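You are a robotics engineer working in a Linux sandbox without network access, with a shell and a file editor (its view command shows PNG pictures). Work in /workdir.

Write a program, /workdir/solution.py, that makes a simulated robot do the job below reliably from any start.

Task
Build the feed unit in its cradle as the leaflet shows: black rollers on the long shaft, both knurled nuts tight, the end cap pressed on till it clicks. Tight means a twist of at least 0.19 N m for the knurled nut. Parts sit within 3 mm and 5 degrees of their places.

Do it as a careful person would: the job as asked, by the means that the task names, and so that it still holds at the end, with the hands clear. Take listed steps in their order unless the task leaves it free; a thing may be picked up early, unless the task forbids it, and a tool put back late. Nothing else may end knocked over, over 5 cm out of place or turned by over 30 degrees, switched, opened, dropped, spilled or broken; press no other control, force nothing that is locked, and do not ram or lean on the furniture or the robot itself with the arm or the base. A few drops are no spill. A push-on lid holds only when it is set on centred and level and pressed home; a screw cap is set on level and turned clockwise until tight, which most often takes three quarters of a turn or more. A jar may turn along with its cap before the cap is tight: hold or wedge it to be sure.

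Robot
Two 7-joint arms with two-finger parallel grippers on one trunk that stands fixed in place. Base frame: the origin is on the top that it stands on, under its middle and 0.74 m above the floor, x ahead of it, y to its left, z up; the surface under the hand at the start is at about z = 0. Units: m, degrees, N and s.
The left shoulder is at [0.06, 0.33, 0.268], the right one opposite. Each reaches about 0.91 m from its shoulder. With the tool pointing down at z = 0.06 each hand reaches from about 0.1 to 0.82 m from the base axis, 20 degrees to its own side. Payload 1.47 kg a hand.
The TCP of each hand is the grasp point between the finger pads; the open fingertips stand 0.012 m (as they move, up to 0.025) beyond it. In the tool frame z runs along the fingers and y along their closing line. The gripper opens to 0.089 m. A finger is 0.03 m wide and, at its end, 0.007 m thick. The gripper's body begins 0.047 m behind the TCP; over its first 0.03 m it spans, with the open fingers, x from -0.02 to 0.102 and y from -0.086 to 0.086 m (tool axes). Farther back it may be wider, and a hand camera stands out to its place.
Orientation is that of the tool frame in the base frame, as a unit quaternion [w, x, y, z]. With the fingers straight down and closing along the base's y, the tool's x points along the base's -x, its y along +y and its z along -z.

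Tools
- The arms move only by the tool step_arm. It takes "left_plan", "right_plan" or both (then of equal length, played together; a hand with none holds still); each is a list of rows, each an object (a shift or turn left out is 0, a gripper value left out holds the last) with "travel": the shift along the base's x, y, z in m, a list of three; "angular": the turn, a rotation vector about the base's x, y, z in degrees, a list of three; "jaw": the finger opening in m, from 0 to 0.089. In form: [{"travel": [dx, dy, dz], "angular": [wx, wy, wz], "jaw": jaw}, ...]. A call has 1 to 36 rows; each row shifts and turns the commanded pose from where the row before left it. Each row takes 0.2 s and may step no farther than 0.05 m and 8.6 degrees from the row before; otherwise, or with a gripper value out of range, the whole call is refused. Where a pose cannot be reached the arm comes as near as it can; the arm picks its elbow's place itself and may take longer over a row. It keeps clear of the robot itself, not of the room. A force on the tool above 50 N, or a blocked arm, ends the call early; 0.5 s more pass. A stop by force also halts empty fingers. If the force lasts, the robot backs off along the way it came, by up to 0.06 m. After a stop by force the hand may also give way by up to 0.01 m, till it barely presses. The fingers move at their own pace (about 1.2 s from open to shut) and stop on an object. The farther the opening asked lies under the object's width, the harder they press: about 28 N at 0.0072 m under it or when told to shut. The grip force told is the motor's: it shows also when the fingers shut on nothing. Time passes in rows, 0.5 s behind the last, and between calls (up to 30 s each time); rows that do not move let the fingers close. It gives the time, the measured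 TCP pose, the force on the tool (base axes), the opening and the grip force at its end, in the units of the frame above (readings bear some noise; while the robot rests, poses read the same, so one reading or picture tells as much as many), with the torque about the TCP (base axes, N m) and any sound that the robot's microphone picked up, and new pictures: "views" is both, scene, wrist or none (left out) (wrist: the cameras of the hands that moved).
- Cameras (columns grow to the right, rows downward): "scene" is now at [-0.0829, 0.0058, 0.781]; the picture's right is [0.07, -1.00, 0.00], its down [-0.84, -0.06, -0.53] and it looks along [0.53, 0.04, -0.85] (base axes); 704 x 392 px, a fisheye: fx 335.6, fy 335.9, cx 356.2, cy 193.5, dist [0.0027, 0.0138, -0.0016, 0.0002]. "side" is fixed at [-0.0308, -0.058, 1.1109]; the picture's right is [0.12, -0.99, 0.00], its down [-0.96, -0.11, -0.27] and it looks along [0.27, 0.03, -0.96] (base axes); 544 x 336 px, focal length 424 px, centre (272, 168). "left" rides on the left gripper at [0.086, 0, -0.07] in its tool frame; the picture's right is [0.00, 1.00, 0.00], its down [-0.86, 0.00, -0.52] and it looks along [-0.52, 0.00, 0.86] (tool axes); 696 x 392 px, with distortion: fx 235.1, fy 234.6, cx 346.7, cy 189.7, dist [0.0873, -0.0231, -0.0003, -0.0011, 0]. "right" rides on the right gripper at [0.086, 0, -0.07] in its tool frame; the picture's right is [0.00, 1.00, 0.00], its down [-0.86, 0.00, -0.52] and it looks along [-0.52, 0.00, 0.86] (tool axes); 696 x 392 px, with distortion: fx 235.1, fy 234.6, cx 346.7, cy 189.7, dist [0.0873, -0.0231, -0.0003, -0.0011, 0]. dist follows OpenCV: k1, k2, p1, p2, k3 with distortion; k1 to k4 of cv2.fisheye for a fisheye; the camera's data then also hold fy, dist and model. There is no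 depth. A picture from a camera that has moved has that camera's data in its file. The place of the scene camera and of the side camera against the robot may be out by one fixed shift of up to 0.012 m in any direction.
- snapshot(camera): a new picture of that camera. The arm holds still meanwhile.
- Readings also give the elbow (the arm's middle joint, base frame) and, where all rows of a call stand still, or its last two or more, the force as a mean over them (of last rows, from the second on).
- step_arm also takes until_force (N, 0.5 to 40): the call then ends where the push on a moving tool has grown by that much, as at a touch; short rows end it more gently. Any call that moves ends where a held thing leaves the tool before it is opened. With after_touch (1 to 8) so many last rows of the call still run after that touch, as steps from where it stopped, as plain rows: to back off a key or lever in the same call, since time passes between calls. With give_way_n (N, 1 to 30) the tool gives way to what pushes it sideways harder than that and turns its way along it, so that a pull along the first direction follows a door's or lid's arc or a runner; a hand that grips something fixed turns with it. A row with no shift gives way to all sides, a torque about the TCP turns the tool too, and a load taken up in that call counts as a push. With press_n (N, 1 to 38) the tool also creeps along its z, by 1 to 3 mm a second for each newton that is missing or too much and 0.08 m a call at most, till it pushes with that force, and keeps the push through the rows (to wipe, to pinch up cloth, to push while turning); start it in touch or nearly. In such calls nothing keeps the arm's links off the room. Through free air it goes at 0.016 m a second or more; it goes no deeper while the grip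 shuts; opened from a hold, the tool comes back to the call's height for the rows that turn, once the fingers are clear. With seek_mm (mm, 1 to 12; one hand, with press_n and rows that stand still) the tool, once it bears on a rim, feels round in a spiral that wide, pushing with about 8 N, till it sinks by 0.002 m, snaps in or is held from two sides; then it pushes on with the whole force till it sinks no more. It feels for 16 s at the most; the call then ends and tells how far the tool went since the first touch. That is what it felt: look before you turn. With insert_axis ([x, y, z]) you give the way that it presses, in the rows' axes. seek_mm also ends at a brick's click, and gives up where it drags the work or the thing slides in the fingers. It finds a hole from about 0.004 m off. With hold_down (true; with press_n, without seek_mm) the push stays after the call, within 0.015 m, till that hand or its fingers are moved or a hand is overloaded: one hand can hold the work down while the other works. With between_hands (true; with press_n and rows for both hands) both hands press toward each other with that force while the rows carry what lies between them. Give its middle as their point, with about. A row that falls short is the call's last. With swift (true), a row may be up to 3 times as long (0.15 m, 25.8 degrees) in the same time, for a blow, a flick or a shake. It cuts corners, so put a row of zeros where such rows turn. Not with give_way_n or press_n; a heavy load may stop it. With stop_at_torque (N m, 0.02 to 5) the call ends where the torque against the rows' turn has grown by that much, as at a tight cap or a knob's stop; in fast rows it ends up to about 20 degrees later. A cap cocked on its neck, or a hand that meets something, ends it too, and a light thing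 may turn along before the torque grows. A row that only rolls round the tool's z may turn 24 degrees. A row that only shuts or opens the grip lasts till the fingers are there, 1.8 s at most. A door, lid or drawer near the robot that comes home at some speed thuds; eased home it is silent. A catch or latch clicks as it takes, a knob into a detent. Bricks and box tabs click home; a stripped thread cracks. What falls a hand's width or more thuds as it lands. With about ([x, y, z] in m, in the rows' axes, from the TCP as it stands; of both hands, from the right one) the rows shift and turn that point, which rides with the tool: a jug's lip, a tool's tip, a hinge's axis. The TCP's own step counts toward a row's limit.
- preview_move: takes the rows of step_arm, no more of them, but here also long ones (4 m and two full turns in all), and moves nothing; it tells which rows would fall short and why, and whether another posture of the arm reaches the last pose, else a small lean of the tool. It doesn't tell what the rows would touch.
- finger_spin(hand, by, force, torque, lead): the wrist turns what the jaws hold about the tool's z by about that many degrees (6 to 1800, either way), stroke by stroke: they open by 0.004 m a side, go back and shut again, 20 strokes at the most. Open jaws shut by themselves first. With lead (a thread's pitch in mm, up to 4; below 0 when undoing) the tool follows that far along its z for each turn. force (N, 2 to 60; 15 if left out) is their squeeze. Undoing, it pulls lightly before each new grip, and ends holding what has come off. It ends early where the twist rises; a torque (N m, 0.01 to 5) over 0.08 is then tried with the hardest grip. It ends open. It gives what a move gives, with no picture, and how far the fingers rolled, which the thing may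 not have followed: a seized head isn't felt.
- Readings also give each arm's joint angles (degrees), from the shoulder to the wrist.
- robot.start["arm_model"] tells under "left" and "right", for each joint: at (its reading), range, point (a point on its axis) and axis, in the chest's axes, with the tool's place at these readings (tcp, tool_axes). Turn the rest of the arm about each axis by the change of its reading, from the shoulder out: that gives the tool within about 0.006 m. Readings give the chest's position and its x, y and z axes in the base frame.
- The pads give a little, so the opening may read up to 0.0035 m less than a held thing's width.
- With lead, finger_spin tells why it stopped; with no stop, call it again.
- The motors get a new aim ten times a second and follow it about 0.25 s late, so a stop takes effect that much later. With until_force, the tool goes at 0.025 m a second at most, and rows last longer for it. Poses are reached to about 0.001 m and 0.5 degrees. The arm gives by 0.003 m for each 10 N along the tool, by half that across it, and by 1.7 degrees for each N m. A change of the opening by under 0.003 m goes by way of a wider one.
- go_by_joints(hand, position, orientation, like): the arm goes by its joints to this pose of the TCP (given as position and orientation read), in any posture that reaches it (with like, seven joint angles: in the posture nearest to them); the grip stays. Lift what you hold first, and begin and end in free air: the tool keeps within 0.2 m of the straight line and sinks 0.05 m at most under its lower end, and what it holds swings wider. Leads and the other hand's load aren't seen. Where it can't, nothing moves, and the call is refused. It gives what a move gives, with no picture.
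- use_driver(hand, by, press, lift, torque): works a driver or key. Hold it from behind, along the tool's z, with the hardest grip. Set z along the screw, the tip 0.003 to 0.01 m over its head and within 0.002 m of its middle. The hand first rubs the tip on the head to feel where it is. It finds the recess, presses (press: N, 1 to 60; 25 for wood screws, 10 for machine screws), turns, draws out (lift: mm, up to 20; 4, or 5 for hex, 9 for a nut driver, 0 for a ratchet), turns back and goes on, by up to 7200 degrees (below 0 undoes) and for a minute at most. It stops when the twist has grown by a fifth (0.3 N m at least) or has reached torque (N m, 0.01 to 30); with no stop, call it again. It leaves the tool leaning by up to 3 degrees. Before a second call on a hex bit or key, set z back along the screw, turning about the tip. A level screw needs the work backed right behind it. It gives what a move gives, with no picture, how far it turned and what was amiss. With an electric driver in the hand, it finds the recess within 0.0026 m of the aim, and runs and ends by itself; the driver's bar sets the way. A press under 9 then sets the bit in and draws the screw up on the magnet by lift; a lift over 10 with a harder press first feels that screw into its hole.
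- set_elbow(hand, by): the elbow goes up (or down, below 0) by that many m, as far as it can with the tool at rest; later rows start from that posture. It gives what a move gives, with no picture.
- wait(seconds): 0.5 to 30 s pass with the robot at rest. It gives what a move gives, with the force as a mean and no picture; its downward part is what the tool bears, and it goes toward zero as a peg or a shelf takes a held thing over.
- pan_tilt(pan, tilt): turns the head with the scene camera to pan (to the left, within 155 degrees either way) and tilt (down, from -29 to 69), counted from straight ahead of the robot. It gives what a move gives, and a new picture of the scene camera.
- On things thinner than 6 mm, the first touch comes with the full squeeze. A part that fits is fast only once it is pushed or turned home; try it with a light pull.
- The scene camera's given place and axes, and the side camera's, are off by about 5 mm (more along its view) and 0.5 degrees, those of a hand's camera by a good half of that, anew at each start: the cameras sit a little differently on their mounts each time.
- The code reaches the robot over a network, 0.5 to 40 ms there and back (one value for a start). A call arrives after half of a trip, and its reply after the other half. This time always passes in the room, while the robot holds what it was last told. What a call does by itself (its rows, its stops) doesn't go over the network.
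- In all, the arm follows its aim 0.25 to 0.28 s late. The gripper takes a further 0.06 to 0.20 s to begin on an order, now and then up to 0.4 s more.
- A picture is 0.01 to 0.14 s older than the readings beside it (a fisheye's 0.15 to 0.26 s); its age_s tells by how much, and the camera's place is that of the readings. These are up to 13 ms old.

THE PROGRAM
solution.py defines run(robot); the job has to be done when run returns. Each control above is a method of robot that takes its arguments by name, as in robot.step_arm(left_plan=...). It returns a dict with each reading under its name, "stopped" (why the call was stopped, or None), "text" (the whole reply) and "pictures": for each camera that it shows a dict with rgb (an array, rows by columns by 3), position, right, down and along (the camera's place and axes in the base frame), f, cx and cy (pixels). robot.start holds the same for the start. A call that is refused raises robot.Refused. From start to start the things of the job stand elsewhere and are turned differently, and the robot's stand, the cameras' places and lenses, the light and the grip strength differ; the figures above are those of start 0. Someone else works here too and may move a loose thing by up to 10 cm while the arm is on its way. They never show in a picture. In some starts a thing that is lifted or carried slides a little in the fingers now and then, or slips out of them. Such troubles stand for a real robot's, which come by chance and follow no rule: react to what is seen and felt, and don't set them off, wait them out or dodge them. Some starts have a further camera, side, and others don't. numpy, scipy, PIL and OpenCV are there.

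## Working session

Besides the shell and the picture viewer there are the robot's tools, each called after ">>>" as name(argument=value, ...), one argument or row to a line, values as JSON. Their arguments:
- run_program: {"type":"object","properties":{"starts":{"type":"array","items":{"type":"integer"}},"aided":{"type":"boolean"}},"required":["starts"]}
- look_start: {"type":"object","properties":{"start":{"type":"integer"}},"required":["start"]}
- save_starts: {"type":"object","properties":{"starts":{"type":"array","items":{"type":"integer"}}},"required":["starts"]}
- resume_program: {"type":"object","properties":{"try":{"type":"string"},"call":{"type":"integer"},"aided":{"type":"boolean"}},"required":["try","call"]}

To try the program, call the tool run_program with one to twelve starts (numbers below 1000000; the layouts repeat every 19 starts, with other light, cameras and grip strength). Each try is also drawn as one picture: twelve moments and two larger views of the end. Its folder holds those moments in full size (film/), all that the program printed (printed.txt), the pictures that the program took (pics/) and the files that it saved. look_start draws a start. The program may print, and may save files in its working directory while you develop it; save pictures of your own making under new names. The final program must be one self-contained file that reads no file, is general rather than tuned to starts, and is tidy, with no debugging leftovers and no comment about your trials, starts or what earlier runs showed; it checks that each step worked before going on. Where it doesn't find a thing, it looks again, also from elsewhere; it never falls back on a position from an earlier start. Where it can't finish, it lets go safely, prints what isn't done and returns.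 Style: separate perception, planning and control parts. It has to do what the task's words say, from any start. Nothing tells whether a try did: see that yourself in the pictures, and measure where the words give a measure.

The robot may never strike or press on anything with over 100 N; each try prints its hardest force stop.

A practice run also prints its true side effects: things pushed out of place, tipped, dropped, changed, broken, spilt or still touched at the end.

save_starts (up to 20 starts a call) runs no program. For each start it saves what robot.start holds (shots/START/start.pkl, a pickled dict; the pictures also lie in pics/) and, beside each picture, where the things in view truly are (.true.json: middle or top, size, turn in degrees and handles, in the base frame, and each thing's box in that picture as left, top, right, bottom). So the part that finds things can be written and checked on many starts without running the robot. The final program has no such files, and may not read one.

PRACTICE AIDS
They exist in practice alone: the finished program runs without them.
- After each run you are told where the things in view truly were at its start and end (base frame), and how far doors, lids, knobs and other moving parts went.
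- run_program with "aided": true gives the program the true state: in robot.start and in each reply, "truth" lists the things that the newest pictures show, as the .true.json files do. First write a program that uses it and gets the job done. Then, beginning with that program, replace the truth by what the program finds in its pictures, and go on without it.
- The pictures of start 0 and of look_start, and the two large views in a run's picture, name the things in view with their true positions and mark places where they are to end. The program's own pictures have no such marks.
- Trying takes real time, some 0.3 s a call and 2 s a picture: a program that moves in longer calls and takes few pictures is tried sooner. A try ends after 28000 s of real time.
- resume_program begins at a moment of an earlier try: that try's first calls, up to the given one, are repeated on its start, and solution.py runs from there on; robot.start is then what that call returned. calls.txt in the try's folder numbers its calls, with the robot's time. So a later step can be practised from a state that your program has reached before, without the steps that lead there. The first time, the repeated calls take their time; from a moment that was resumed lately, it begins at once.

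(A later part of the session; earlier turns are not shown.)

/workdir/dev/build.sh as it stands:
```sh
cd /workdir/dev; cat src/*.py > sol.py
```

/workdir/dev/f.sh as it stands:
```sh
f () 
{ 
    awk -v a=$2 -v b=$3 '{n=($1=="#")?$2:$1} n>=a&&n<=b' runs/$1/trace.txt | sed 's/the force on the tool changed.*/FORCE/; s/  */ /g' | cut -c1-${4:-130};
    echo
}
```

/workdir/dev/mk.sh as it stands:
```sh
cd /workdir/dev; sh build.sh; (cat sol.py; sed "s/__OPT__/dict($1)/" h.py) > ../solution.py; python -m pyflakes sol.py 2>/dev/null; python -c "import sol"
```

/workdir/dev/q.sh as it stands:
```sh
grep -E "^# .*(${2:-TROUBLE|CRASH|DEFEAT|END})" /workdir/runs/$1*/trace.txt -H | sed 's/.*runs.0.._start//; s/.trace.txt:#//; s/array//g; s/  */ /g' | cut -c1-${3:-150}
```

```bash
cd /workdir; bash -c '. dev/f.sh; f 023_start46 423 470' | grep -v snap | cut -c1-120; sh dev/q.sh 023_start50 "TAKE|TROUBLE|DOWN|STIR|SEEN|END" 130 | head -50
```

```text
# 423 EXAM lower frame [182. 94. 6.] 0.37 -> [182. 93. 6.] lean 0 score 0.56 true [-0.2 0.6 -0.5 0. ]
# 423 TAKE 0 lower frame left fit cost 1.1 [182. 93. 0.] lean 0 tilt 8 8 roll 163 144 t 707.6
425 718.1 step l 20 [180.9 93. 209.1] [0.4, 0.0, -0.2] 0.0887 
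429 720.8 step l 5 [183.3 95.2 150.3] [0.1, 0.2, 0.1] 0.0517 
430 725.5 step l 3 {'until_force': 6} [180.7 95.5 49. ] [0.0, -0.5, 0.2] 0.0517 
# 432 SEEN take lower frame [-0.5 0.5 0. ] 0.33 true [-0.3 0.5 0. 0. ]
433 727.4 step l 1 [181.2 94. 47.1] [0.1, 0.6, -0.7] 0.0517 
434 728.1 step l 1 [181.9 95.3 47.3] [-0.1, -0.6, -0.3] 0.0517 
435 729.5 step l 1 {'until_force': 6} [181.8 96.1 27.5] [-0.6, -0.5, -0.4] 0.0517 
436 730.2 step l 1 [181.9 96.1 27.7] [1.0, 0.0, 0.5] 0.0517 
437 731.0 step l 1 [182. 95.1 26.6] [-0.4, 0.0, 0.0] 0.0517 
438 731.7 step l 1 [181.1 94.9 27.9] [-0.8, -0.5, 0.3] 0.0518 
439 732.5 step l 1 [182.1 95.1 27.6] [0.0, 0.5, 0.3] 0.0517 
440 733.2 step l 1 [181.9 95.2 27.5] [-0.9, -0.4, -0.6] 0.0517 
441 735.0 step l 1 [181.9 95.2 27.5] [0.7, 0.7, 0.2] 0.0445 
443 737.9 step l 11 [321.5 -23.1 73.3] [0.7, -0.1, -3.3] 0.0445 
# 445 SEEN fit lower frame [ 0.3 -0.2 0. ] 0.26 true [-0.4 -0.9 0.2 0. ]
446 740.4 step l 1 {'until_force': 6} [322. -24.9 50.5] [1.0, -0.1, -2.8] 0.0445 
447 741.2 step l 1 [321.6 -23.5 47.4] [0.0, 0.0, -3.2] 0.0445 
448 741.9 step l 1 [323. -24.4 46.3] [0.0, -0.3, -3.0] 0.0445 
449 742.7 step l 1 [321.7 -24.2 47.2] [-0.1, -0.6, -2.8] 0.0445 
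450 743.5 step l 1 [321.9 -24. 45.9] [0.0, -0.3, -3.0] 0.0445 
451 744.2 step l 1 [322.7 -23.5 47.2] [-0.1, -0.6, -3.2] 0.0445 
452 745.1 step l 1 [321.9 -24.5 46.8] [-0.3, -0.4, -3.1] 0.0445 
453 747.2 step l 12 {'until_force': 2.8} [322.1 -24.9 41.7] [0.0, -0.2, -3.8] 0.0445 FORCE
# 453 DOWN [-0.01 -0.88 14.2 ] True
454 749.5 step l 9 {'press_n': 2.8} [322. -24. 38.7] [-0.3, 2.9, -2.3] 0.0445 
# 454 STIR [-0.11 0.02 11.2 ]
455 750.7 step l 5 {'until_force': 2.8} [321.9 -24.2 38.6] [-1.0, 1.5, -1.9] 0.0445 FORCE
# 455 DOWN [-0.21 -0.26 11.1 ] True
456 753.1 step l 9 {'press_n': 2.8} [322.3 -24.9 38.9] [-0.1, 3.7, -1.0] 0.0445 
# 456 STIR [ 0.19 -0.88 11.4 ]
457 754.2 step l 5 {'until_force': 6} [322.1 -25.5 38.9] [-0.2, -0.1, -2.7] 0.0445 FORCE
# 457 DOWN [-0.01 -1.56 11.4 ] True
458 756.6 step l 9 {'press_n': 2.8} [322.3 -25.9 38.9] [-0.4, -0.4, -2.3] 0.0445 
# 458 STIR [ 0.19 -1.88 11.4 ]
459 757.7 step l 5 {'until_force': 6} [322.2 -25.7 38.9] [-0.4, -0.8, -2.8] 0.0445 FORCE
# 459 DOWN [ 0.09 -1.68 11.4 ] True
460 760.0 step l 9 {'press_n': 2.8} [322. -24.8 38.9] [-0.7, 2.0, -1.6] 0.0445 
# 460 STIR [-0.15 -0.74 11.4 ]
461 761.3 step l 5 {'until_force': 6} [322. -25.9 39. ] [-1.3, -0.5, -3.7] 0.0445 FORCE
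# 461 DOWN [-0.11 -1.96 11.5 ] True
462 762.5 step l 1 [322.1 -26. 39.1] [-0.7, -1.3, -0.4] 0.0528 
463 763.4 step l 1 [322.6 -24.7 57.5] [-0.5, 0.2, 0.4] 0.0528 
464 764.5 step l 1 [322.7 -24.8 57.5] [-0.2, -0.6, -0.3] 0.0366 
465 767.1 step l 16 {'until_force': 6} [322.2 -25.9 50.1] [-0.4, 0.3, 0.8] 0.0366 FORCE
# 465 DOWN [322.2 -25.9 50.1] True
466 767.9 step l 1 [321.6 -25.5 57.6] [0.4, 0.3, -0.5] 0.0366 
467 769.0 step l 1 [321.6 -25.7 57.7] [1.3, -0.3, -0.2] 0.0527 
468 770.3 step l 1 {'until_force': 6} [322.1 -26.4 38.4] [-0.3, 1.4, -0.6] 0.0527 
469 772.0 step l 1 [322.1 -26.4 38.4] [-0.4, 0.1, -0.3] 0.0438 
# 469 TROUBLE it does not sit home

50 85 TAKE 0 lower frame left fit cost 1.2 [426. 154. 0.] lean 0 tilt 0 0 roll 130 153 t 102.4
50 94 SEEN take lower frame [-0.5 0.7 0. ] 0.41 true [-0.4 0.3 0. 0. ]
50 104 TROUBLE the lower frame slipped out of the fingers
50 159 TAKE 0 lower frame right fit cost 1.1 [386. 91. 0.] lean 0 tilt 0 0 roll 220 219 t 211.9
50 168 SEEN take lower frame [-0.1 -0.1 0. ] 0.33 true [-0.1 -0.3 0. 0. ]
50 174 SEEN fit lower frame [ 0.2 -0.5 0. ] 0.27 true [ 0.1 -0.8 0.2 0. ]
50 178 DOWN [ 0.88 -1.06 18.21] True
50 179 STIR [-0.14 -0.1 17.12]
50 180 DOWN [-0.12 -0.24 16.62] True
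50 181 STIR [-0.14 -0.1 16.62]
50 186 DOWN [-0.06 0.27 16.2 ] True
50 187 STIR [-0.36 0.47 15.9 ]
50 191 DOWN [-0.17 0.17 16.4 ] True
50 192 STIR [-0.01 0.29 15.74]
50 199 DOWN [ 0.5 0.2 17.52] True
50 200 STIR [ 0.05 -0.52 16.64]
50 201 DOWN [ 0.12 -0.64 16.72] True
50 202 STIR [-0.15 -0.32 16.24]
50 205 DOWN [ 0.6 1.3 17.82] True
50 206 STIR [ 0.42 1.51 16.76]
50 207 DOWN [ 0.41 1.51 16.76] True
50 208 STIR [ 0.45 1.31 16.76]
50 211 DOWN [-0.83 1.15 18.29] True
50 212 STIR [-0.59 0.72 13.83]
50 213 DOWN [-0.66 0.74 12.41] True
50 214 STIR [-0.5 1.19 11.78]
50 221 DOWN [-0.81 0.88 14.84] True
50 222 STIR [-0.56 0.76 11.56]
50 223 DOWN [-0.6 0.7 11.65] True
50 224 STIR [-0.42 0.78 11.54]
50 225 DOWN [-0.6 0.78 11.54] True
50 226 STIR [-0.32 0.78 11.54]
50 227 DOWN [-0.5 0.78 11.54] True
50 228 STIR [-0.14 0.78 11.54]
50 229 DOWN [-0.5 0.78 11.54] True
50 233 DOWN [273.1 -68.6 44.8] True
50 238 SEEN sees_in_unit lower frame [-0.2 0.2 0. ] 0.71 true [-0.6 -0.1 0. 0. ]
50 238 TAKE 1 top plate right fit cost 0.4 [422. -72. 0.] lean 0 tilt 0 0 roll 240 220 t 318.2
50 247 SEEN take top plate [-0.3 -0.4 0. ] 0.77 true [-0.3 -0.3 0. 0. ]
50 252 TROUBLE the top plate slipped out of the fingers
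50 256 SEEN sees_in_unit top plate [-0.8 -0.1 0. ] 0.15 true [ 82.4 4.9 -91. 175. ]
50 260 SEEN sees_in_unit top plate [ 0.2 -1.3 0. ] 0.14 true [ 82.4 4.9 -91. 175. ]
50 265 SEEN sees_in_unit top plate [0.3 1.4 0. ] 0.16 true [ 82.4 4.9 -91. 175. ]
50 269 SEEN sees_in_unit top plate [-0.4 0.5 0. ] 0.16 true [ 82.4 4.9 -91. 175. ]
50 328 TAKE 1 top plate left aside cost 0.5 [355. -71. 4.] lean 5 tilt -2 0 roll 121 180 t 440.4
50 337 SEEN take top plate [-0.3 0.4 0. ] 0.80 true [ -0.4 0.8 -0.1 175. ]
50 344 TROUBLE the left hand did not get to [0.37 0.07 0.04] (stopped in row 1 (left hand): the force on the tool changed by as mu
50 361 TAKE 1 top plate left aside cost 0.5 [355. -71. 4.] lean 5 tilt -2 0 roll 121 132 t 496.1
50 370 SEEN take top plate [-0.2 0.1 0. ] 0.81 true [ -0.7 -0.3 -0.2 175. ]
50 390 TAKE 1 top plate left fit cost 0.4 [374. -75. 0.] lean 0 tilt 0 0 roll 132 152 t 544.1
```

```bash
cd /workdir/dev; sh mk.sh "drops=2,among=[0,1,3,3,4,4,7,13,14,16,18,19]"; OMP_NUM_THREADS=1 timeout 500 python t_sim.py 023_start53:156 2>&1 | tail -5; sh q.sh 023_start53 "EXAM" | head -3
```

```text
Traceback (most recent call last):
  File "/workdir/dev/t_sim.py", line 36, in <module>
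    d,n=a.split(':'); r=[r for r in rec(d) if r['who']=='exam' and r['n']<=int(n)][-1]
                        ~~~~~~~~~~~~~~~~~~~~~~~~~~~~~~~~~~~~~~~~~~~~~~~~~~~~~~~~~~^^^^
IndexError: list index out of range
53 172 EXAM lower frame [345. 6. 11.] 0.38 -> [345. 6. 12.] lean 12 score 0.41 true [ 0.3 0.7 -1.7 12. ]
53 245 EXAM lower frame [345. 7. 10.] 0.39 -> [345. 6. 12.] lean 12 score 0.41 true [ 0.2 0.7 -1.8 12. ]
53 319 EXAM lower frame [345. 6. 11.] 0.38 -> [345. 6. 11.] lean 12 score 0.41 true [ 0.3 0.6 -1.6 12. ]
```

```bash
cd /workdir/dev; cat t_sim.py; OMP_NUM_THREADS=1 timeout 500 python t_sim.py 023_start53:172 2>&1 | tail -5
```

```text
from t_plan import *
def builder(T):
    cr=[t for t in T if t.kind is CRADLE][0]
    b=Builder.__new__(Builder); b.arms=mkarms(); b.handy={}; b.bench=Bench(cr); kinds={st.kind for st in STEPS}
    b.bench.fixtures=[t for t in T if t.kind not in kinds]; b.bench.loose=[t for t in T if t.kind in kinds]
    for st in STEPS:
        seat=b.bench.in_place(st); m=[t for t in b.bench.loose if t.kind is st.kind and np.linalg.norm(t.place-seat.place)<1e-4]
        if not m: break
        b.bench.loose.remove(m[0]); b.bench.built.append(seat)
    return b
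def play(b,upto=20,verbose=False):
    out=[]
    for st in STEPS[len(b.bench.built):upto]:
        for k in range(12):
            try: p=b.next_plan(st)
            except Trouble as e: out.append(f'NOPLAN {st.kind.name} {e}'); break
            for a in b.arms: a.parked=a is not p.arm
            b.bench.loose.remove(p.thing); held=in_tool(p.thing,p.start); n=from_tool(held,p.goal); s=just_above(p.start); sh=p.arm.shoulder
            g=raised(p.goal,p.goal.place[2]+(st.entry+.03-release_height(st))*p.fits); O=Obstacles(b.bench.things); t0=time.time()
            P=carrying_path(s,roll_of(s,sh),g,held,p.width,sh,O); t1=time.time()-t0; D=low_path([s,*swing(s,roll_of(s,sh),g,sh,CARRYING_ROW)],held,p.width,sh,O)
            H=lambda P:round(1000*max(from_tool(held,q).extent()[0] for q in P))
            h=f' h{H(D)}/{len(D)}>{H(P)}/{len(P)} {t1:.0f}s' if len(P)!=len(D) or p.thing.kind in (FRAME,LONG_SHAFT,SHORT_SHAFT) else ''
            p.arm.roll=roll_of(p.goal,sh)
            if p.fits:
                if p.cost>1.6 or tilt(p.start) or h or verbose: out.append(show(p)+h+';')
                break
            if n.lean<0.65*n.kind.tips_at or n.kind.reversible and 180-n.lean<.65*n.kind.tips_at: n=Thing(n.kind,at_height(n.middle,0),turn_z(n.yaw))
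            b.bench.loose.append(at_rest(n)); out.append('['+show(p)+h+']')
        b.bench.built.append(b.bench.in_place(st))
    return ' '.join(out)
if __name__=='__main__':
    for a in sys.argv[1:]:
        t0=time.time()
        if a.isdigit(): o=play(builder(world(int(a))[0]))
        else:
            d,n=a.split(':'); r=[r for r in rec(d) if r['who']=='exam' and r['n']<=int(n)][-1]
            b=builder([thing(t) for t in r['things']]+[at_rest(thing(r['seen']))]); o=play(b,len(b.bench.built)+1,True)
        print(a,'t%.0f'%(time.time()-t0),o,flush=True)
023_start53:172 t18 [low:L1.1(0>0 x-6) h39/8>39/8 0s] low:L1.1(0>0 x-6) h38/13>38/13 0s;
```

>>> run_program(
  starts=[57,60,62,63,64,65,66,67,69,72,73,75],
  aided=true,
)

```text
start 57: the program ran to its end; ended at 1960 s after 1031 calls; force stops 0; side effects: none; picture: runs/024_start57/film.png
truly, at the start (base frame, m): lower frame middle [0.474, 0.237, 0.054], turned -87.0 degrees; top plate middle [0.466, -0.137, 0.005], turned -88.0 degrees; flanged bush middle [0.247, 0.241, 0.009], turned 103.0 degrees; flanged bush middle [0.129, 0.007, 0.009], turned -19.0 degrees; flanged bush middle [0.189, 0.032, 0.009], turned 157.0 degrees; flanged bush middle [0.238, -0.087, 0.009], turned 41.0 degrees; long drive shaft middle [0.392, 0.274, 0.068], turned -90.0 degrees; short idler shaft middle [0.392, 0.226, 0.056], turned -90.0 degrees; spacer sleeve middle [0.253, -0.271, 0.006], turned -40.0 degrees; rubber roller middle [0.167, -0.089, 0.01], turned -125.0 degrees; spacer sleeve middle [0.396, -0.123, 0.006], turned -153.0 degrees; rubber roller middle [0.189, -0.293, 0.01], turned -40.0 degrees; spacer sleeve middle [0.346, -0.281, 0.006], turned -91.0 degrees; nylon roller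 middle [0.426, 0.073, 0.01], turned -117.0 degrees; spacer sleeve middle [0.401, -0.344, 0.006], turned -88.0 degrees; nylon roller middle [0.487, 0.005, 0.01], turned -79.0 degrees
truly, at the end (base frame, m): lower frame middle [0.322, -0.025, 0.062], turned -90.0 degrees; top plate middle [0.322, -0.025, 0.1], turned -90.0 degrees; flanged bush middle [0.322, -0.01, 0.019], turned 78.0 degrees; flanged bush middle [0.322, -0.009, 0.104], turned -24.0 degrees; flanged bush middle [0.322, -0.04, 0.019], turned 166.0 degrees; flanged bush middle [0.322, -0.041, 0.104], turned -8.0 degrees; long drive shaft middle [0.322, -0.009, 0.073], turned 71.0 degrees; short idler shaft middle [0.322, -0.041, 0.061], turned -130.0 degrees; spacer sleeve middle [0.322, -0.041, 0.066], turned -8.0 degrees; rubber roller middle [0.322, -0.01, 0.082], turned -137.0 degrees; spacer sleeve middle [0.322, -0.01, 0.034], turned 160.0 degrees; rubber roller middle [0.322, -0.01, 0.05], turned -8.0 degrees; spacer sleeve middle [0.322, -0.01, 0.066], turned -40.0 degrees; nylon roller middle [0.322, -0.041, 0.082], turned -137.0 degrees; spacer sleeve middle [0.322, -0.04, 0.034], turned -27.0 degrees; nylon roller middle [0.322, -0.04, 0.05], turned -72.0 degrees

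start 60: the program ran to its end; ended at 1455 s after 867 calls; force stops 0; side effects: none; picture: runs/024_start60/film.png
truly, at the start (base frame, m): lower frame middle [0.193, -0.342, 0.054], turned -78.0 degrees; top plate middle [0.399, -0.496, 0.005], turned 173.0 degrees; flanged bush middle [0.435, -0.327, 0.009], turned -124.0 degrees; flanged bush middle [0.305, -0.04, 0.009], turned -13.0 degrees; flanged bush middle [0.447, -0.232, 0.009], turned -114.0 degrees; flanged bush middle [0.443, -0.171, 0.009], turned 63.0 degrees; long drive shaft middle [0.392, -0.026, 0.068], turned -90.0 degrees; short idler shaft middle [0.392, -0.074, 0.056], turned -90.0 degrees; spacer sleeve middle [0.252, -0.581, 0.006], turned 40.0 degrees; rubber roller middle [0.162, -0.508, 0.01], turned -157.0 degrees; spacer sleeve middle [0.257, -0.249, 0.006], turned -99.0 degrees; rubber roller middle [0.27, -0.528, 0.01], turned 110.0 degrees; spacer sleeve middle [0.135, -0.615, 0.006], turned -127.0 degrees; nylon roller middle [0.466, -0.599, 0.01], turned -3.0 degrees; spacer sleeve middle [0.473, -0.423, 0.006], turned -145.0 degrees; nylon roller middle [0.407, -0.417, 0.01], turned 105.0 degrees
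truly, at the end (base frame, m): lower frame middle [0.322, -0.325, 0.062], turned 90.0 degrees; top plate middle [0.399, -0.496, 0.005], turned 173.0 degrees; flanged bush middle [0.322, -0.341, 0.019], turned -134.0 degrees; flanged bush middle [0.305, -0.04, 0.009], turned -13.0 degrees; flanged bush middle [0.498, -0.28, 0.009], turned -113.0 degrees; flanged bush middle [0.322, -0.31, 0.019], turned 45.0 degrees; long drive shaft middle [0.322, -0.31, 0.073], turned 152.0 degrees; short idler shaft middle [0.322, -0.34, 0.061], turned -130.0 degrees; rubber roller middle [0.322, -0.31, 0.05], turned -85.0 degrees; spacer sleeve middle [0.322, -0.31, 0.066], turned -132.0 degrees; rubber roller middle [0.269, -0.283, 0.015], turned -157.0 degrees; spacer sleeve middle [0.322, -0.31, 0.034], turned -58.0 degrees; nylon roller middle [0.322, -0.341, 0.05], turned 29.0 degrees; nylon roller middle [0.407, -0.417, 0.01], turned 105.0 degrees; belt pulley middle [0.087, -0.583, 0.007], turned 0.0 degrees; knurled nut middle [0.243, -0.044, 0.007], turned 80.0 degrees

start 62: the program ran to its end; ended at 1320 s after 707 calls; force stops 0; side effects: none; picture: runs/024_start62/film.png
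truly, at the start (base frame, m): lower frame middle [0.464, -0.231, 0.054], turned -79.0 degrees; top plate middle [0.475, -0.435, 0.005], turned -84.0 degrees; flanged bush middle [0.414, -0.432, 0.009], turned -39.0 degrees; flanged bush middle [0.185, -0.367, 0.009], turned 49.0 degrees; flanged bush middle [0.357, -0.12, 0.009], turned -135.0 degrees; flanged bush middle [0.397, -0.324, 0.009], turned -42.0 degrees; long drive shaft middle [0.392, -0.026, 0.068], turned -90.0 degrees; short idler shaft middle [0.392, -0.074, 0.056], turned -90.0 degrees; spacer sleeve middle [0.343, -0.19, 0.006], turned 2.0 degrees; rubber roller middle [0.421, -0.607, 0.01], turned -29.0 degrees; spacer sleeve middle [0.245, -0.668, 0.006], turned 145.0 degrees; rubber roller middle [0.147, -0.467, 0.01], turned 110.0 degrees; spacer sleeve middle [0.225, -0.354, 0.006], turned 5.0 degrees; nylon roller middle [0.384, -0.553, 0.01], turned 9.0 degrees; spacer sleeve middle [0.197, -0.435, 0.006], turned -134.0 degrees; nylon roller middle [0.283, -0.473, 0.01], turned 138.0 degrees
truly, at the end (base frame, m): lower frame middle [0.322, -0.325, 0.062], turned -90.0 degrees; top plate middle [0.475, -0.435, 0.005], turned -84.0 degrees; flanged bush middle [0.322, -0.309, 0.019], turned -16.0 degrees; flanged bush middle [0.322, -0.34, 0.019], turned 75.0 degrees; flanged bush middle [0.357, -0.12, 0.009], turned -135.0 degrees; flanged bush middle [0.4, -0.325, 0.009], turned -39.0 degrees; long drive shaft middle [0.322, -0.309, 0.073], turned -9.0 degrees; short idler shaft middle [0.139, -0.417, 0.005], turned -75.0 degrees; spacer sleeve middle [0.343, -0.19, 0.006], turned 2.0 degrees; rubber roller middle [0.421, -0.607, 0.01], turned -29.0 degrees; spacer sleeve middle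 [0.245, -0.668, 0.006], turned 145.0 degrees; rubber roller middle [0.182, -0.565, 0.01], turned 109.0 degrees; spacer sleeve middle [0.261, -0.564, 0.006], turned -33.0 degrees; nylon roller middle [0.384, -0.553, 0.01], turned 9.0 degrees; spacer sleeve middle [0.323, -0.606, 0.006], turned -144.0 degrees; nylon roller middle [0.283, -0.473, 0.01], turned 138.0 degrees

start 63: the program ran to its end; ended at 1737 s after 956 calls; force stops 0; side effects: none; picture: runs/024_start63/film.png
truly, at the start (base frame, m): lower frame middle [0.119, -0.099, 0.054], turned 161.0 degrees; top plate middle [0.425, -0.313, 0.005], turned -116.0 degrees; flanged bush middle [0.341, 0.053, 0.009], turned 14.0 degrees; flanged bush middle [0.331, 0.134, 0.009], turned 118.0 degrees; flanged bush middle [0.234, -0.145, 0.009], turned -8.0 degrees; flanged bush middle [0.148, 0.111, 0.009], turned 92.0 degrees; long drive shaft middle [0.392, 0.174, 0.068], turned -90.0 degrees; short idler shaft middle [0.392, 0.126, 0.056], turned -90.0 degrees; spacer sleeve middle [0.407, -0.195, 0.006], turned -59.0 degrees; rubber roller middle [0.449, -0.068, 0.01], turned 12.0 degrees; spacer sleeve middle [0.511, -0.413, 0.006], turned -84.0 degrees; rubber roller middle [0.417, -0.143, 0.01], turned -122.0 degrees; spacer sleeve middle [0.137, -0.214, 0.006], turned -91.0 degrees; nylon roller middle [0.436, -0.012, 0.01], turned 43.0 degrees; spacer sleeve middle [0.361, -0.418, 0.006], turned -56.0 degrees; nylon roller middle [0.212, -0.327, 0.01], turned 61.0 degrees
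truly, at the end (base frame, m): lower frame middle [0.322, -0.125, 0.062], turned 90.0 degrees; top plate middle [0.322, -0.125, 0.1], turned -91.0 degrees; flanged bush middle [0.321, -0.141, 0.104], turned -67.0 degrees; flanged bush middle [0.322, -0.109, 0.104], turned 101.0 degrees; flanged bush middle [0.322, -0.141, 0.019], turned -15.0 degrees; flanged bush middle [0.322, -0.11, 0.019], turned 44.0 degrees; long drive shaft middle [0.322, -0.11, 0.073], turned 77.0 degrees; short idler shaft middle [0.322, -0.141, 0.061], turned -122.0 degrees; spacer sleeve middle [0.322, -0.141, 0.034], turned -72.0 degrees; rubber roller middle [0.322, -0.11, 0.082], turned 22.0 degrees; spacer sleeve middle [0.322, -0.141, 0.066], turned -49.0 degrees; rubber roller middle [0.322, -0.11, 0.05], turned -136.0 degrees; spacer sleeve middle [0.322, -0.11, 0.034], turned -91.0 degrees; nylon roller middle [0.322, -0.141, 0.05], turned 25.0 degrees; spacer sleeve middle [0.322, -0.11, 0.066], turned 8.0 degrees; nylon roller middle [0.322, -0.141, 0.082], turned 91.0 degrees

start 64: the program ran to its end; ended at 2087 s after 1268 calls; force stops 2, the hardest at 50 N; side effects: none; picture: runs/024_start64/film.png
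truly, at the start (base frame, m): lower frame middle [0.459, -0.071, 0.054], turned -112.0 degrees; top plate middle [0.221, -0.331, 0.005], turned -50.0 degrees; flanged bush middle [0.199, -0.053, 0.009], turned 6.0 degrees; flanged bush middle [0.399, -0.212, 0.009], turned 62.0 degrees; flanged bush middle [0.49, 0.145, 0.009], turned -28.0 degrees; flanged bush middle [0.494, 0.056, 0.009], turned 148.0 degrees; long drive shaft middle [0.392, 0.174, 0.068], turned -90.0 degrees; short idler shaft middle [0.392, 0.126, 0.056], turned -90.0 degrees; spacer sleeve middle [0.371, -0.004, 0.006], turned -107.0 degrees; rubber roller middle [0.27, -0.453, 0.01], turned -136.0 degrees; spacer sleeve middle [0.446, -0.258, 0.006], turned 165.0 degrees; rubber roller middle [0.365, -0.284, 0.01], turned 95.0 degrees; nylon roller middle [0.206, -0.176, 0.01], turned -63.0 degrees; spacer sleeve middle [0.329, -0.426, 0.006], turned -8.0 degrees; nylon roller middle [0.493, -0.294, 0.01], turned 132.0 degrees; belt pulley middle [0.457, -0.444, 0.007], turned -126.0 degrees
truly, at the end (base frame, m): lower frame middle [0.402, -0.143, 0.054], turned -101.0 degrees; top plate middle [0.322, -0.126, 0.095], turned -87.0 degrees; flanged bush middle [0.323, -0.141, 0.017], turned 15.0 degrees; flanged bush middle [0.401, -0.306, 0.009], turned -178.0 degrees; flanged bush middle [0.322, -0.11, 0.1], turned -133.0 degrees; long drive shaft middle [0.322, -0.111, 0.071], turned -121.0 degrees; short idler shaft middle [0.323, -0.141, 0.059], turned 77.0 degrees; spacer sleeve middle [0.323, -0.141, 0.064], turned -96.0 degrees; rubber roller middle [0.322, -0.11, 0.048], turned -66.0 degrees; spacer sleeve middle [0.322, -0.11, 0.064], turned -163.0 degrees; rubber roller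 middle [0.322, -0.11, 0.08], turned 153.0 degrees; nylon roller middle [0.323, -0.141, 0.048], turned -104.0 degrees; spacer sleeve middle [0.322, -0.111, 0.032], turned 39.0 degrees; nylon roller middle [0.323, -0.141, 0.08], turned 169.0 degrees; belt pulley middle [0.457, -0.444, 0.007], turned -126.0 degrees; knurled nut middle [0.235, -0.121, 0.007], turned 48.0 degrees

start 65: the program ran to its end; ended at 1653 s after 915 calls; force stops 0; side effects: none; picture: runs/024_start65/film.png
truly, at the start (base frame, m): lower frame middle [0.475, 0.106, 0.054], turned -78.0 degrees; top plate middle [0.463, -0.075, 0.005], turned -90.0 degrees; flanged bush middle [0.203, 0.001, 0.009], turned 143.0 degrees; flanged bush middle [0.238, 0.303, 0.009], turned -169.0 degrees; flanged bush middle [0.222, 0.064, 0.009], turned -111.0 degrees; flanged bush middle [0.35, 0.207, 0.009], turned 127.0 degrees; long drive shaft middle [0.392, 0.274, 0.068], turned -90.0 degrees; short idler shaft middle [0.392, 0.226, 0.056], turned -90.0 degrees; spacer sleeve middle [0.404, -0.003, 0.006], turned 87.0 degrees; rubber roller middle [0.459, -0.2, 0.01], turned 124.0 degrees; spacer sleeve middle [0.231, -0.254, 0.006], turned 127.0 degrees; rubber roller middle [0.459, -0.317, 0.01], turned 178.0 degrees; spacer sleeve middle [0.138, -0.164, 0.006], turned 41.0 degrees; nylon roller middle [0.157, -0.289, 0.01], turned -9.0 degrees; spacer sleeve middle [0.444, -0.265, 0.006], turned -89.0 degrees; nylon roller middle [0.356, -0.161, 0.01], turned 176.0 degrees
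truly, at the end (base frame, m): lower frame middle [0.322, -0.025, 0.062], turned -90.0 degrees; top plate middle [0.322, -0.025, 0.1], turned -90.0 degrees; flanged bush middle [0.323, -0.01, 0.104], turned 135.0 degrees; flanged bush middle [0.321, -0.041, 0.019], turned 135.0 degrees; flanged bush middle [0.322, -0.009, 0.019], turned -136.0 degrees; flanged bush middle [0.322, -0.041, 0.104], turned 42.0 degrees; long drive shaft middle [0.323, -0.01, 0.073], turned -134.0 degrees; short idler shaft middle [0.322, -0.041, 0.061], turned 113.0 degrees; spacer sleeve middle [0.322, -0.041, 0.066], turned 80.0 degrees; rubber roller middle [0.323, -0.009, 0.05], turned 152.0 degrees; rubber roller middle [0.322, -0.01, 0.082], turned -133.0 degrees; nylon roller middle [0.321, -0.041, 0.05], turned 7.0 degrees; nylon roller middle [0.322, -0.041, 0.082], turned -175.0 degrees; belt pulley middle [0.323, -0.011, 0.12], turned -48.0 degrees; knurled nut middle [0.322, -0.085, 0.112], turned 23.0 degrees; knurled nut middle [0.322, 0.035, 0.112], turned -178.0 degrees

start 66: the program ran to its end; ended at 1757 s after 997 calls; force stops 0; side effects: none; picture: runs/024_start66/film.png
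truly, at the start (base frame, m): lower frame middle [0.443, -0.09, 0.054], turned -112.0 degrees; top plate middle [0.437, -0.286, 0.005], turned 6.0 degrees; flanged bush middle [0.192, 0.012, 0.009], turned 9.0 degrees; flanged bush middle [0.22, 0.149, 0.009], turned -107.0 degrees; flanged bush middle [0.194, -0.1, 0.009], turned 52.0 degrees; flanged bush middle [0.502, 0.113, 0.009], turned -99.0 degrees; long drive shaft middle [0.392, 0.074, 0.068], turned -90.0 degrees; short idler shaft middle [0.392, 0.026, 0.056], turned -90.0 degrees; spacer sleeve middle [0.368, -0.365, 0.006], turned 151.0 degrees; rubber roller middle [0.185, -0.243, 0.01], turned -25.0 degrees; spacer sleeve middle [0.377, -0.525, 0.006], turned -136.0 degrees; rubber roller middle [0.441, -0.386, 0.01], turned 153.0 degrees; spacer sleeve middle [0.303, -0.403, 0.006], turned -117.0 degrees; nylon roller middle [0.4, -0.213, 0.01], turned -50.0 degrees; spacer sleeve middle [0.191, -0.394, 0.006], turned 138.0 degrees; nylon roller middle [0.258, -0.425, 0.01], turned 78.0 degrees
truly, at the end (base frame, m): lower frame middle [0.322, -0.225, 0.062], turned -90.0 degrees; top plate middle [0.322, -0.224, 0.1], turned 90.0 degrees; flanged bush middle [0.322, -0.24, 0.019], turned -45.0 degrees; flanged bush middle [0.322, -0.24, 0.104], turned -127.0 degrees; flanged bush middle [0.322, -0.209, 0.104], turned 14.0 degrees; flanged bush middle [0.322, -0.209, 0.019], turned -119.0 degrees; long drive shaft middle [0.322, -0.209, 0.073], turned -120.0 degrees; short idler shaft middle [0.322, -0.24, 0.061], turned -120.0 degrees; spacer sleeve middle [0.322, -0.209, 0.034], turned -169.0 degrees; rubber roller middle [0.322, -0.209, 0.082], turned -46.0 degrees; spacer sleeve middle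 [0.322, -0.24, 0.034], turned -79.0 degrees; rubber roller middle [0.322, -0.209, 0.05], turned -173.0 degrees; spacer sleeve middle [0.322, -0.209, 0.066], turned -86.0 degrees; nylon roller middle [0.322, -0.24, 0.082], turned -120.0 degrees; spacer sleeve middle [0.322, -0.24, 0.066], turned -169.0 degrees; nylon roller middle [0.322, -0.24, 0.05], turned 119.0 degrees

start 67: the program ran to its end; ended at 1918 s after 1036 calls; force stops 0; side effects: none; picture: runs/024_start67/film.png
truly, at the start (base frame, m): lower frame middle [0.439, 0.146, 0.054], turned -22.0 degrees; top plate middle [0.477, -0.132, 0.005], turned -100.0 degrees; flanged bush middle [0.192, 0.214, 0.009], turned -113.0 degrees; flanged bush middle [0.329, 0.324, 0.009], turned -173.0 degrees; flanged bush middle [0.089, 0.072, 0.009], turned -28.0 degrees; flanged bush middle [0.383, 0.019, 0.009], turned -132.0 degrees; long drive shaft middle [0.392, 0.274, 0.068], turned -90.0 degrees; short idler shaft middle [0.392, 0.226, 0.056], turned -90.0 degrees; spacer sleeve middle [0.244, -0.057, 0.006], turned 106.0 degrees; rubber roller middle [0.404, -0.08, 0.01], turned 154.0 degrees; spacer sleeve middle [0.117, 0.025, 0.006], turned -91.0 degrees; rubber roller middle [0.251, -0.154, 0.01], turned -52.0 degrees; spacer sleeve middle [0.491, -0.318, 0.006], turned -34.0 degrees; nylon roller middle [0.365, -0.24, 0.01], turned 5.0 degrees; spacer sleeve middle [0.452, -0.289, 0.006], turned 58.0 degrees; nylon roller middle [0.357, -0.349, 0.01], turned 159.0 degrees
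truly, at the end (base frame, m): lower frame middle [0.322, -0.025, 0.062], turned -90.0 degrees; top plate middle [0.322, -0.025, 0.1], turned -90.0 degrees; flanged bush middle [0.322, -0.009, 0.019], turned -165.0 degrees; flanged bush middle [0.321, -0.041, 0.019], turned 104.0 degrees; flanged bush middle [0.322, -0.009, 0.104], turned 8.0 degrees; flanged bush middle [0.322, -0.041, 0.104], turned -73.0 degrees; long drive shaft middle [0.322, -0.009, 0.073], turned 8.0 degrees; short idler shaft middle [0.322, -0.041, 0.061], turned -100.0 degrees; spacer sleeve middle [0.322, -0.041, 0.066], turned 73.0 degrees; rubber roller middle [0.322, -0.009, 0.082], turned -177.0 degrees; spacer sleeve middle [0.322, -0.009, 0.066], turned 175.0 degrees; rubber roller middle [0.322, -0.009, 0.05], turned -46.0 degrees; spacer sleeve middle [0.322, -0.009, 0.034], turned 15.0 degrees; nylon roller middle [0.322, -0.041, 0.082], turned 115.0 degrees; spacer sleeve middle [0.322, -0.041, 0.034], turned 94.0 degrees; nylon roller middle [0.322, -0.041, 0.05], turned -159.0 degrees

start 69: the program ran to its end; ended at 1683 s after 947 calls; force stops 0; side effects: none; picture: runs/024_start69/film.png
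truly, at the start (base frame, m): lower frame middle [0.425, 0.155, 0.054], turned -76.0 degrees; top plate middle [0.421, -0.072, 0.005], turned 95.0 degrees; flanged bush middle [0.158, 0.084, 0.009], turned 120.0 degrees; flanged bush middle [0.187, -0.044, 0.009], turned -179.0 degrees; flanged bush middle [0.299, 0.264, 0.009], turned -104.0 degrees; flanged bush middle [0.141, -0.04, 0.009], turned -6.0 degrees; long drive shaft middle [0.342, 0.224, 0.068], turned -90.0 degrees; short idler shaft middle [0.342, 0.176, 0.056], turned -90.0 degrees; spacer sleeve middle [0.372, -0.196, 0.006], turned 129.0 degrees; rubber roller middle [0.335, -0.255, 0.01], turned -39.0 degrees; spacer sleeve middle [0.319, -0.385, 0.006], turned -87.0 degrees; rubber roller middle [0.335, -0.013, 0.01], turned 137.0 degrees; spacer sleeve middle [0.073, -0.089, 0.006], turned 1.0 degrees; nylon roller middle [0.335, 0.047, 0.01], turned 61.0 degrees; spacer sleeve middle [0.45, -0.215, 0.006], turned -70.0 degrees; nylon roller middle [0.191, -0.199, 0.01], turned -28.0 degrees
truly, at the end (base frame, m): lower frame middle [0.272, -0.075, 0.062], turned -90.0 degrees; top plate middle [0.272, -0.075, 0.1], turned 90.0 degrees; flanged bush middle [0.272, -0.09, 0.104], turned -170.0 degrees; flanged bush middle [0.272, -0.09, 0.019], turned 164.0 degrees; flanged bush middle [0.272, -0.06, 0.104], turned -50.0 degrees; flanged bush middle [0.272, -0.06, 0.019], turned -42.0 degrees; long drive shaft middle [0.272, -0.06, 0.073], turned -101.0 degrees; short idler shaft middle [0.272, -0.09, 0.061], turned -101.0 degrees; spacer sleeve middle [0.272, -0.09, 0.034], turned 147.0 degrees; rubber roller middle [0.272, -0.06, 0.05], turned -53.0 degrees; spacer sleeve middle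 [0.272, -0.06, 0.034], turned -23.0 degrees; rubber roller middle [0.272, -0.06, 0.082], turned -164.0 degrees; spacer sleeve middle [0.272, -0.06, 0.066], turned 4.0 degrees; nylon roller middle [0.272, -0.09, 0.082], turned 130.0 degrees; spacer sleeve middle [0.272, -0.09, 0.066], turned -84.0 degrees; nylon roller middle [0.272, -0.09, 0.05], turned -31.0 degrees

start 72: the program ran to its end; ended at 2032 s after 1067 calls; force stops 0; side effects: none; picture: runs/024_start72/film.png
truly, at the start (base frame, m): lower frame middle [0.412, 0.154, 0.054], turned -108.0 degrees; top plate middle [0.402, -0.324, 0.005], turned -91.0 degrees; flanged bush middle [0.199, 0.019, 0.009], turned 18.0 degrees; flanged bush middle [0.122, 0.014, 0.009], turned 68.0 degrees; flanged bush middle [0.298, 0.288, 0.009], turned 126.0 degrees; flanged bush middle [0.378, 0.024, 0.009], turned 167.0 degrees; long drive shaft middle [0.342, 0.224, 0.068], turned -90.0 degrees; short idler shaft middle [0.342, 0.176, 0.056], turned -90.0 degrees; spacer sleeve middle [0.036, -0.217, 0.006], turned -45.0 degrees; rubber roller middle [0.327, -0.209, 0.01], turned 169.0 degrees; spacer sleeve middle [0.212, -0.256, 0.006], turned -121.0 degrees; rubber roller middle [0.174, -0.134, 0.01], turned 151.0 degrees; spacer sleeve middle [0.084, -0.128, 0.006], turned 160.0 degrees; nylon roller middle [0.217, -0.302, 0.01], turned 19.0 degrees; spacer sleeve middle [0.162, -0.034, 0.006], turned 131.0 degrees; nylon roller middle [0.271, -0.367, 0.01], turned -129.0 degrees
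truly, at the end (base frame, m): lower frame middle [0.272, -0.075, 0.062], turned -90.0 degrees; top plate middle [0.272, -0.075, 0.1], turned -90.0 degrees; flanged bush middle [0.272, -0.09, 0.104], turned -3.0 degrees; flanged bush middle [0.272, -0.06, 0.104], turned 26.0 degrees; flanged bush middle [0.272, -0.09, 0.019], turned 55.0 degrees; flanged bush middle [0.272, -0.06, 0.019], turned 147.0 degrees; long drive shaft middle [0.272, -0.06, 0.073], turned -130.0 degrees; short idler shaft middle [0.272, -0.09, 0.061], turned -84.0 degrees; spacer sleeve middle [0.272, -0.06, 0.066], turned -144.0 degrees; rubber roller middle [0.272, -0.06, 0.082], turned -129.0 degrees; spacer sleeve middle [0.272, -0.09, 0.066], turned -138.0 degrees; rubber roller middle [0.272, -0.06, 0.05], turned 148.0 degrees; spacer sleeve middle [0.272, -0.09, 0.034], turned 157.0 degrees; nylon roller middle [0.272, -0.09, 0.05], turned 21.0 degrees; spacer sleeve middle [0.272, -0.06, 0.034], turned 117.0 degrees; nylon roller middle [0.272, -0.09, 0.082], turned -1.0 degrees

start 73: the program ran to its end; ended at 1979 s after 1098 calls; force stops 0; side effects: none; picture: runs/024_start73/film.png
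truly, at the start (base frame, m): lower frame middle [0.395, -0.029, 0.054], turned -98.0 degrees; top plate middle [0.47, -0.095, 0.005], turned -95.0 degrees; flanged bush middle [0.293, 0.249, 0.009], turned 30.0 degrees; flanged bush middle [0.215, 0.081, 0.009], turned 69.0 degrees; flanged bush middle [0.238, -0.016, 0.009], turned -153.0 degrees; flanged bush middle [0.513, 0.239, 0.009], turned -48.0 degrees; long drive shaft middle [0.392, 0.274, 0.068], turned -90.0 degrees; short idler shaft middle [0.392, 0.226, 0.056], turned -90.0 degrees; spacer sleeve middle [0.197, 0.029, 0.006], turned -107.0 degrees; rubber roller middle [0.453, -0.211, 0.01], turned 56.0 degrees; spacer sleeve middle [0.387, -0.37, 0.006], turned 103.0 degrees; rubber roller middle [0.374, -0.316, 0.01], turned 173.0 degrees; spacer sleeve middle [0.332, -0.289, 0.006], turned -87.0 degrees; nylon roller middle [0.186, -0.057, 0.01], turned 53.0 degrees; spacer sleeve middle [0.19, -0.165, 0.006], turned 172.0 degrees; nylon roller middle [0.355, -0.178, 0.01], turned -136.0 degrees
truly, at the end (base frame, m): lower frame middle [0.322, -0.025, 0.062], turned -90.0 degrees; top plate middle [0.322, -0.025, 0.1], turned -90.0 degrees; flanged bush middle [0.322, -0.041, 0.019], turned 15.0 degrees; flanged bush middle [0.322, -0.041, 0.104], turned 79.0 degrees; flanged bush middle [0.322, -0.01, 0.019], turned -164.0 degrees; flanged bush middle [0.322, -0.01, 0.104], turned -84.0 degrees; long drive shaft middle [0.322, -0.01, 0.073], turned -131.0 degrees; short idler shaft middle [0.322, -0.041, 0.06], turned 105.0 degrees; spacer sleeve middle [0.322, -0.009, 0.034], turned -133.0 degrees; rubber roller middle [0.322, -0.01, 0.05], turned 80.0 degrees; spacer sleeve middle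 [0.322, -0.01, 0.066], turned 170.0 degrees; rubber roller middle [0.322, -0.01, 0.082], turned -136.0 degrees; spacer sleeve middle [0.322, -0.041, 0.066], turned -10.0 degrees; nylon roller middle [0.322, -0.041, 0.082], turned 74.0 degrees; spacer sleeve middle [0.322, -0.041, 0.034], turned 155.0 degrees; nylon roller middle [0.322, -0.041, 0.05], turned -116.0 degrees

start 75: the program ran to its end; ended at 3145 s after 2004 calls; force stops 0; side effects: none; picture: runs/024_start75/film.png
truly, at the start (base frame, m): lower frame middle [0.475, -0.009, 0.054], turned -94.0 degrees; top plate middle [0.468, -0.231, 0.005], turned -80.0 degrees; flanged bush middle [0.231, -0.186, 0.009], turned -81.0 degrees; flanged bush middle [0.418, -0.056, 0.009], turned -127.0 degrees; flanged bush middle [0.148, -0.13, 0.009], turned -23.0 degrees; flanged bush middle [0.362, 0.011, 0.009], turned 56.0 degrees; long drive shaft middle [0.392, 0.174, 0.068], turned -90.0 degrees; short idler shaft middle [0.392, 0.126, 0.056], turned -90.0 degrees; spacer sleeve middle [0.252, -0.316, 0.006], turned 152.0 degrees; rubber roller middle [0.265, -0.416, 0.01], turned -99.0 degrees; spacer sleeve middle [0.363, -0.473, 0.006], turned -68.0 degrees; rubber roller middle [0.389, -0.228, 0.01], turned -62.0 degrees; spacer sleeve middle [0.231, -0.266, 0.006], turned -81.0 degrees; spacer sleeve middle [0.296, -0.464, 0.006], turned 91.0 degrees; nylon roller middle [0.552, -0.42, 0.01], turned -95.0 degrees; belt pulley middle [0.375, -0.309, 0.007], turned 82.0 degrees
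truly, at the end (base frame, m): lower frame middle [0.322, -0.125, 0.062], turned -90.0 degrees; top plate middle [0.468, -0.231, 0.005], turned -80.0 degrees; flanged bush middle [0.323, -0.11, 0.019], turned -43.0 degrees; flanged bush middle [0.418, -0.056, 0.009], turned -127.0 degrees; flanged bush middle [0.323, -0.141, 0.019], turned -13.0 degrees; flanged bush middle [0.362, 0.011, 0.009], turned 56.0 degrees; long drive shaft middle [0.323, -0.11, 0.073], turned -122.0 degrees; short idler shaft middle [0.323, -0.141, 0.061], turned -120.0 degrees; spacer sleeve middle [0.323, -0.141, 0.066], turned 117.0 degrees; rubber roller middle [0.323, -0.11, 0.082], turned -164.0 degrees; spacer sleeve middle [0.323, -0.141, 0.034], turned -25.0 degrees; rubber roller middle [0.323, -0.11, 0.05], turned 14.0 degrees; spacer sleeve middle [0.323, -0.11, 0.034], turned -27.0 degrees; nylon roller middle [0.323, -0.141, 0.05], turned 117.0 degrees; spacer sleeve middle [0.323, -0.11, 0.066], turned 142.0 degrees; nylon roller middle [0.323, -0.141, 0.082], turned -56.0 degrees
```

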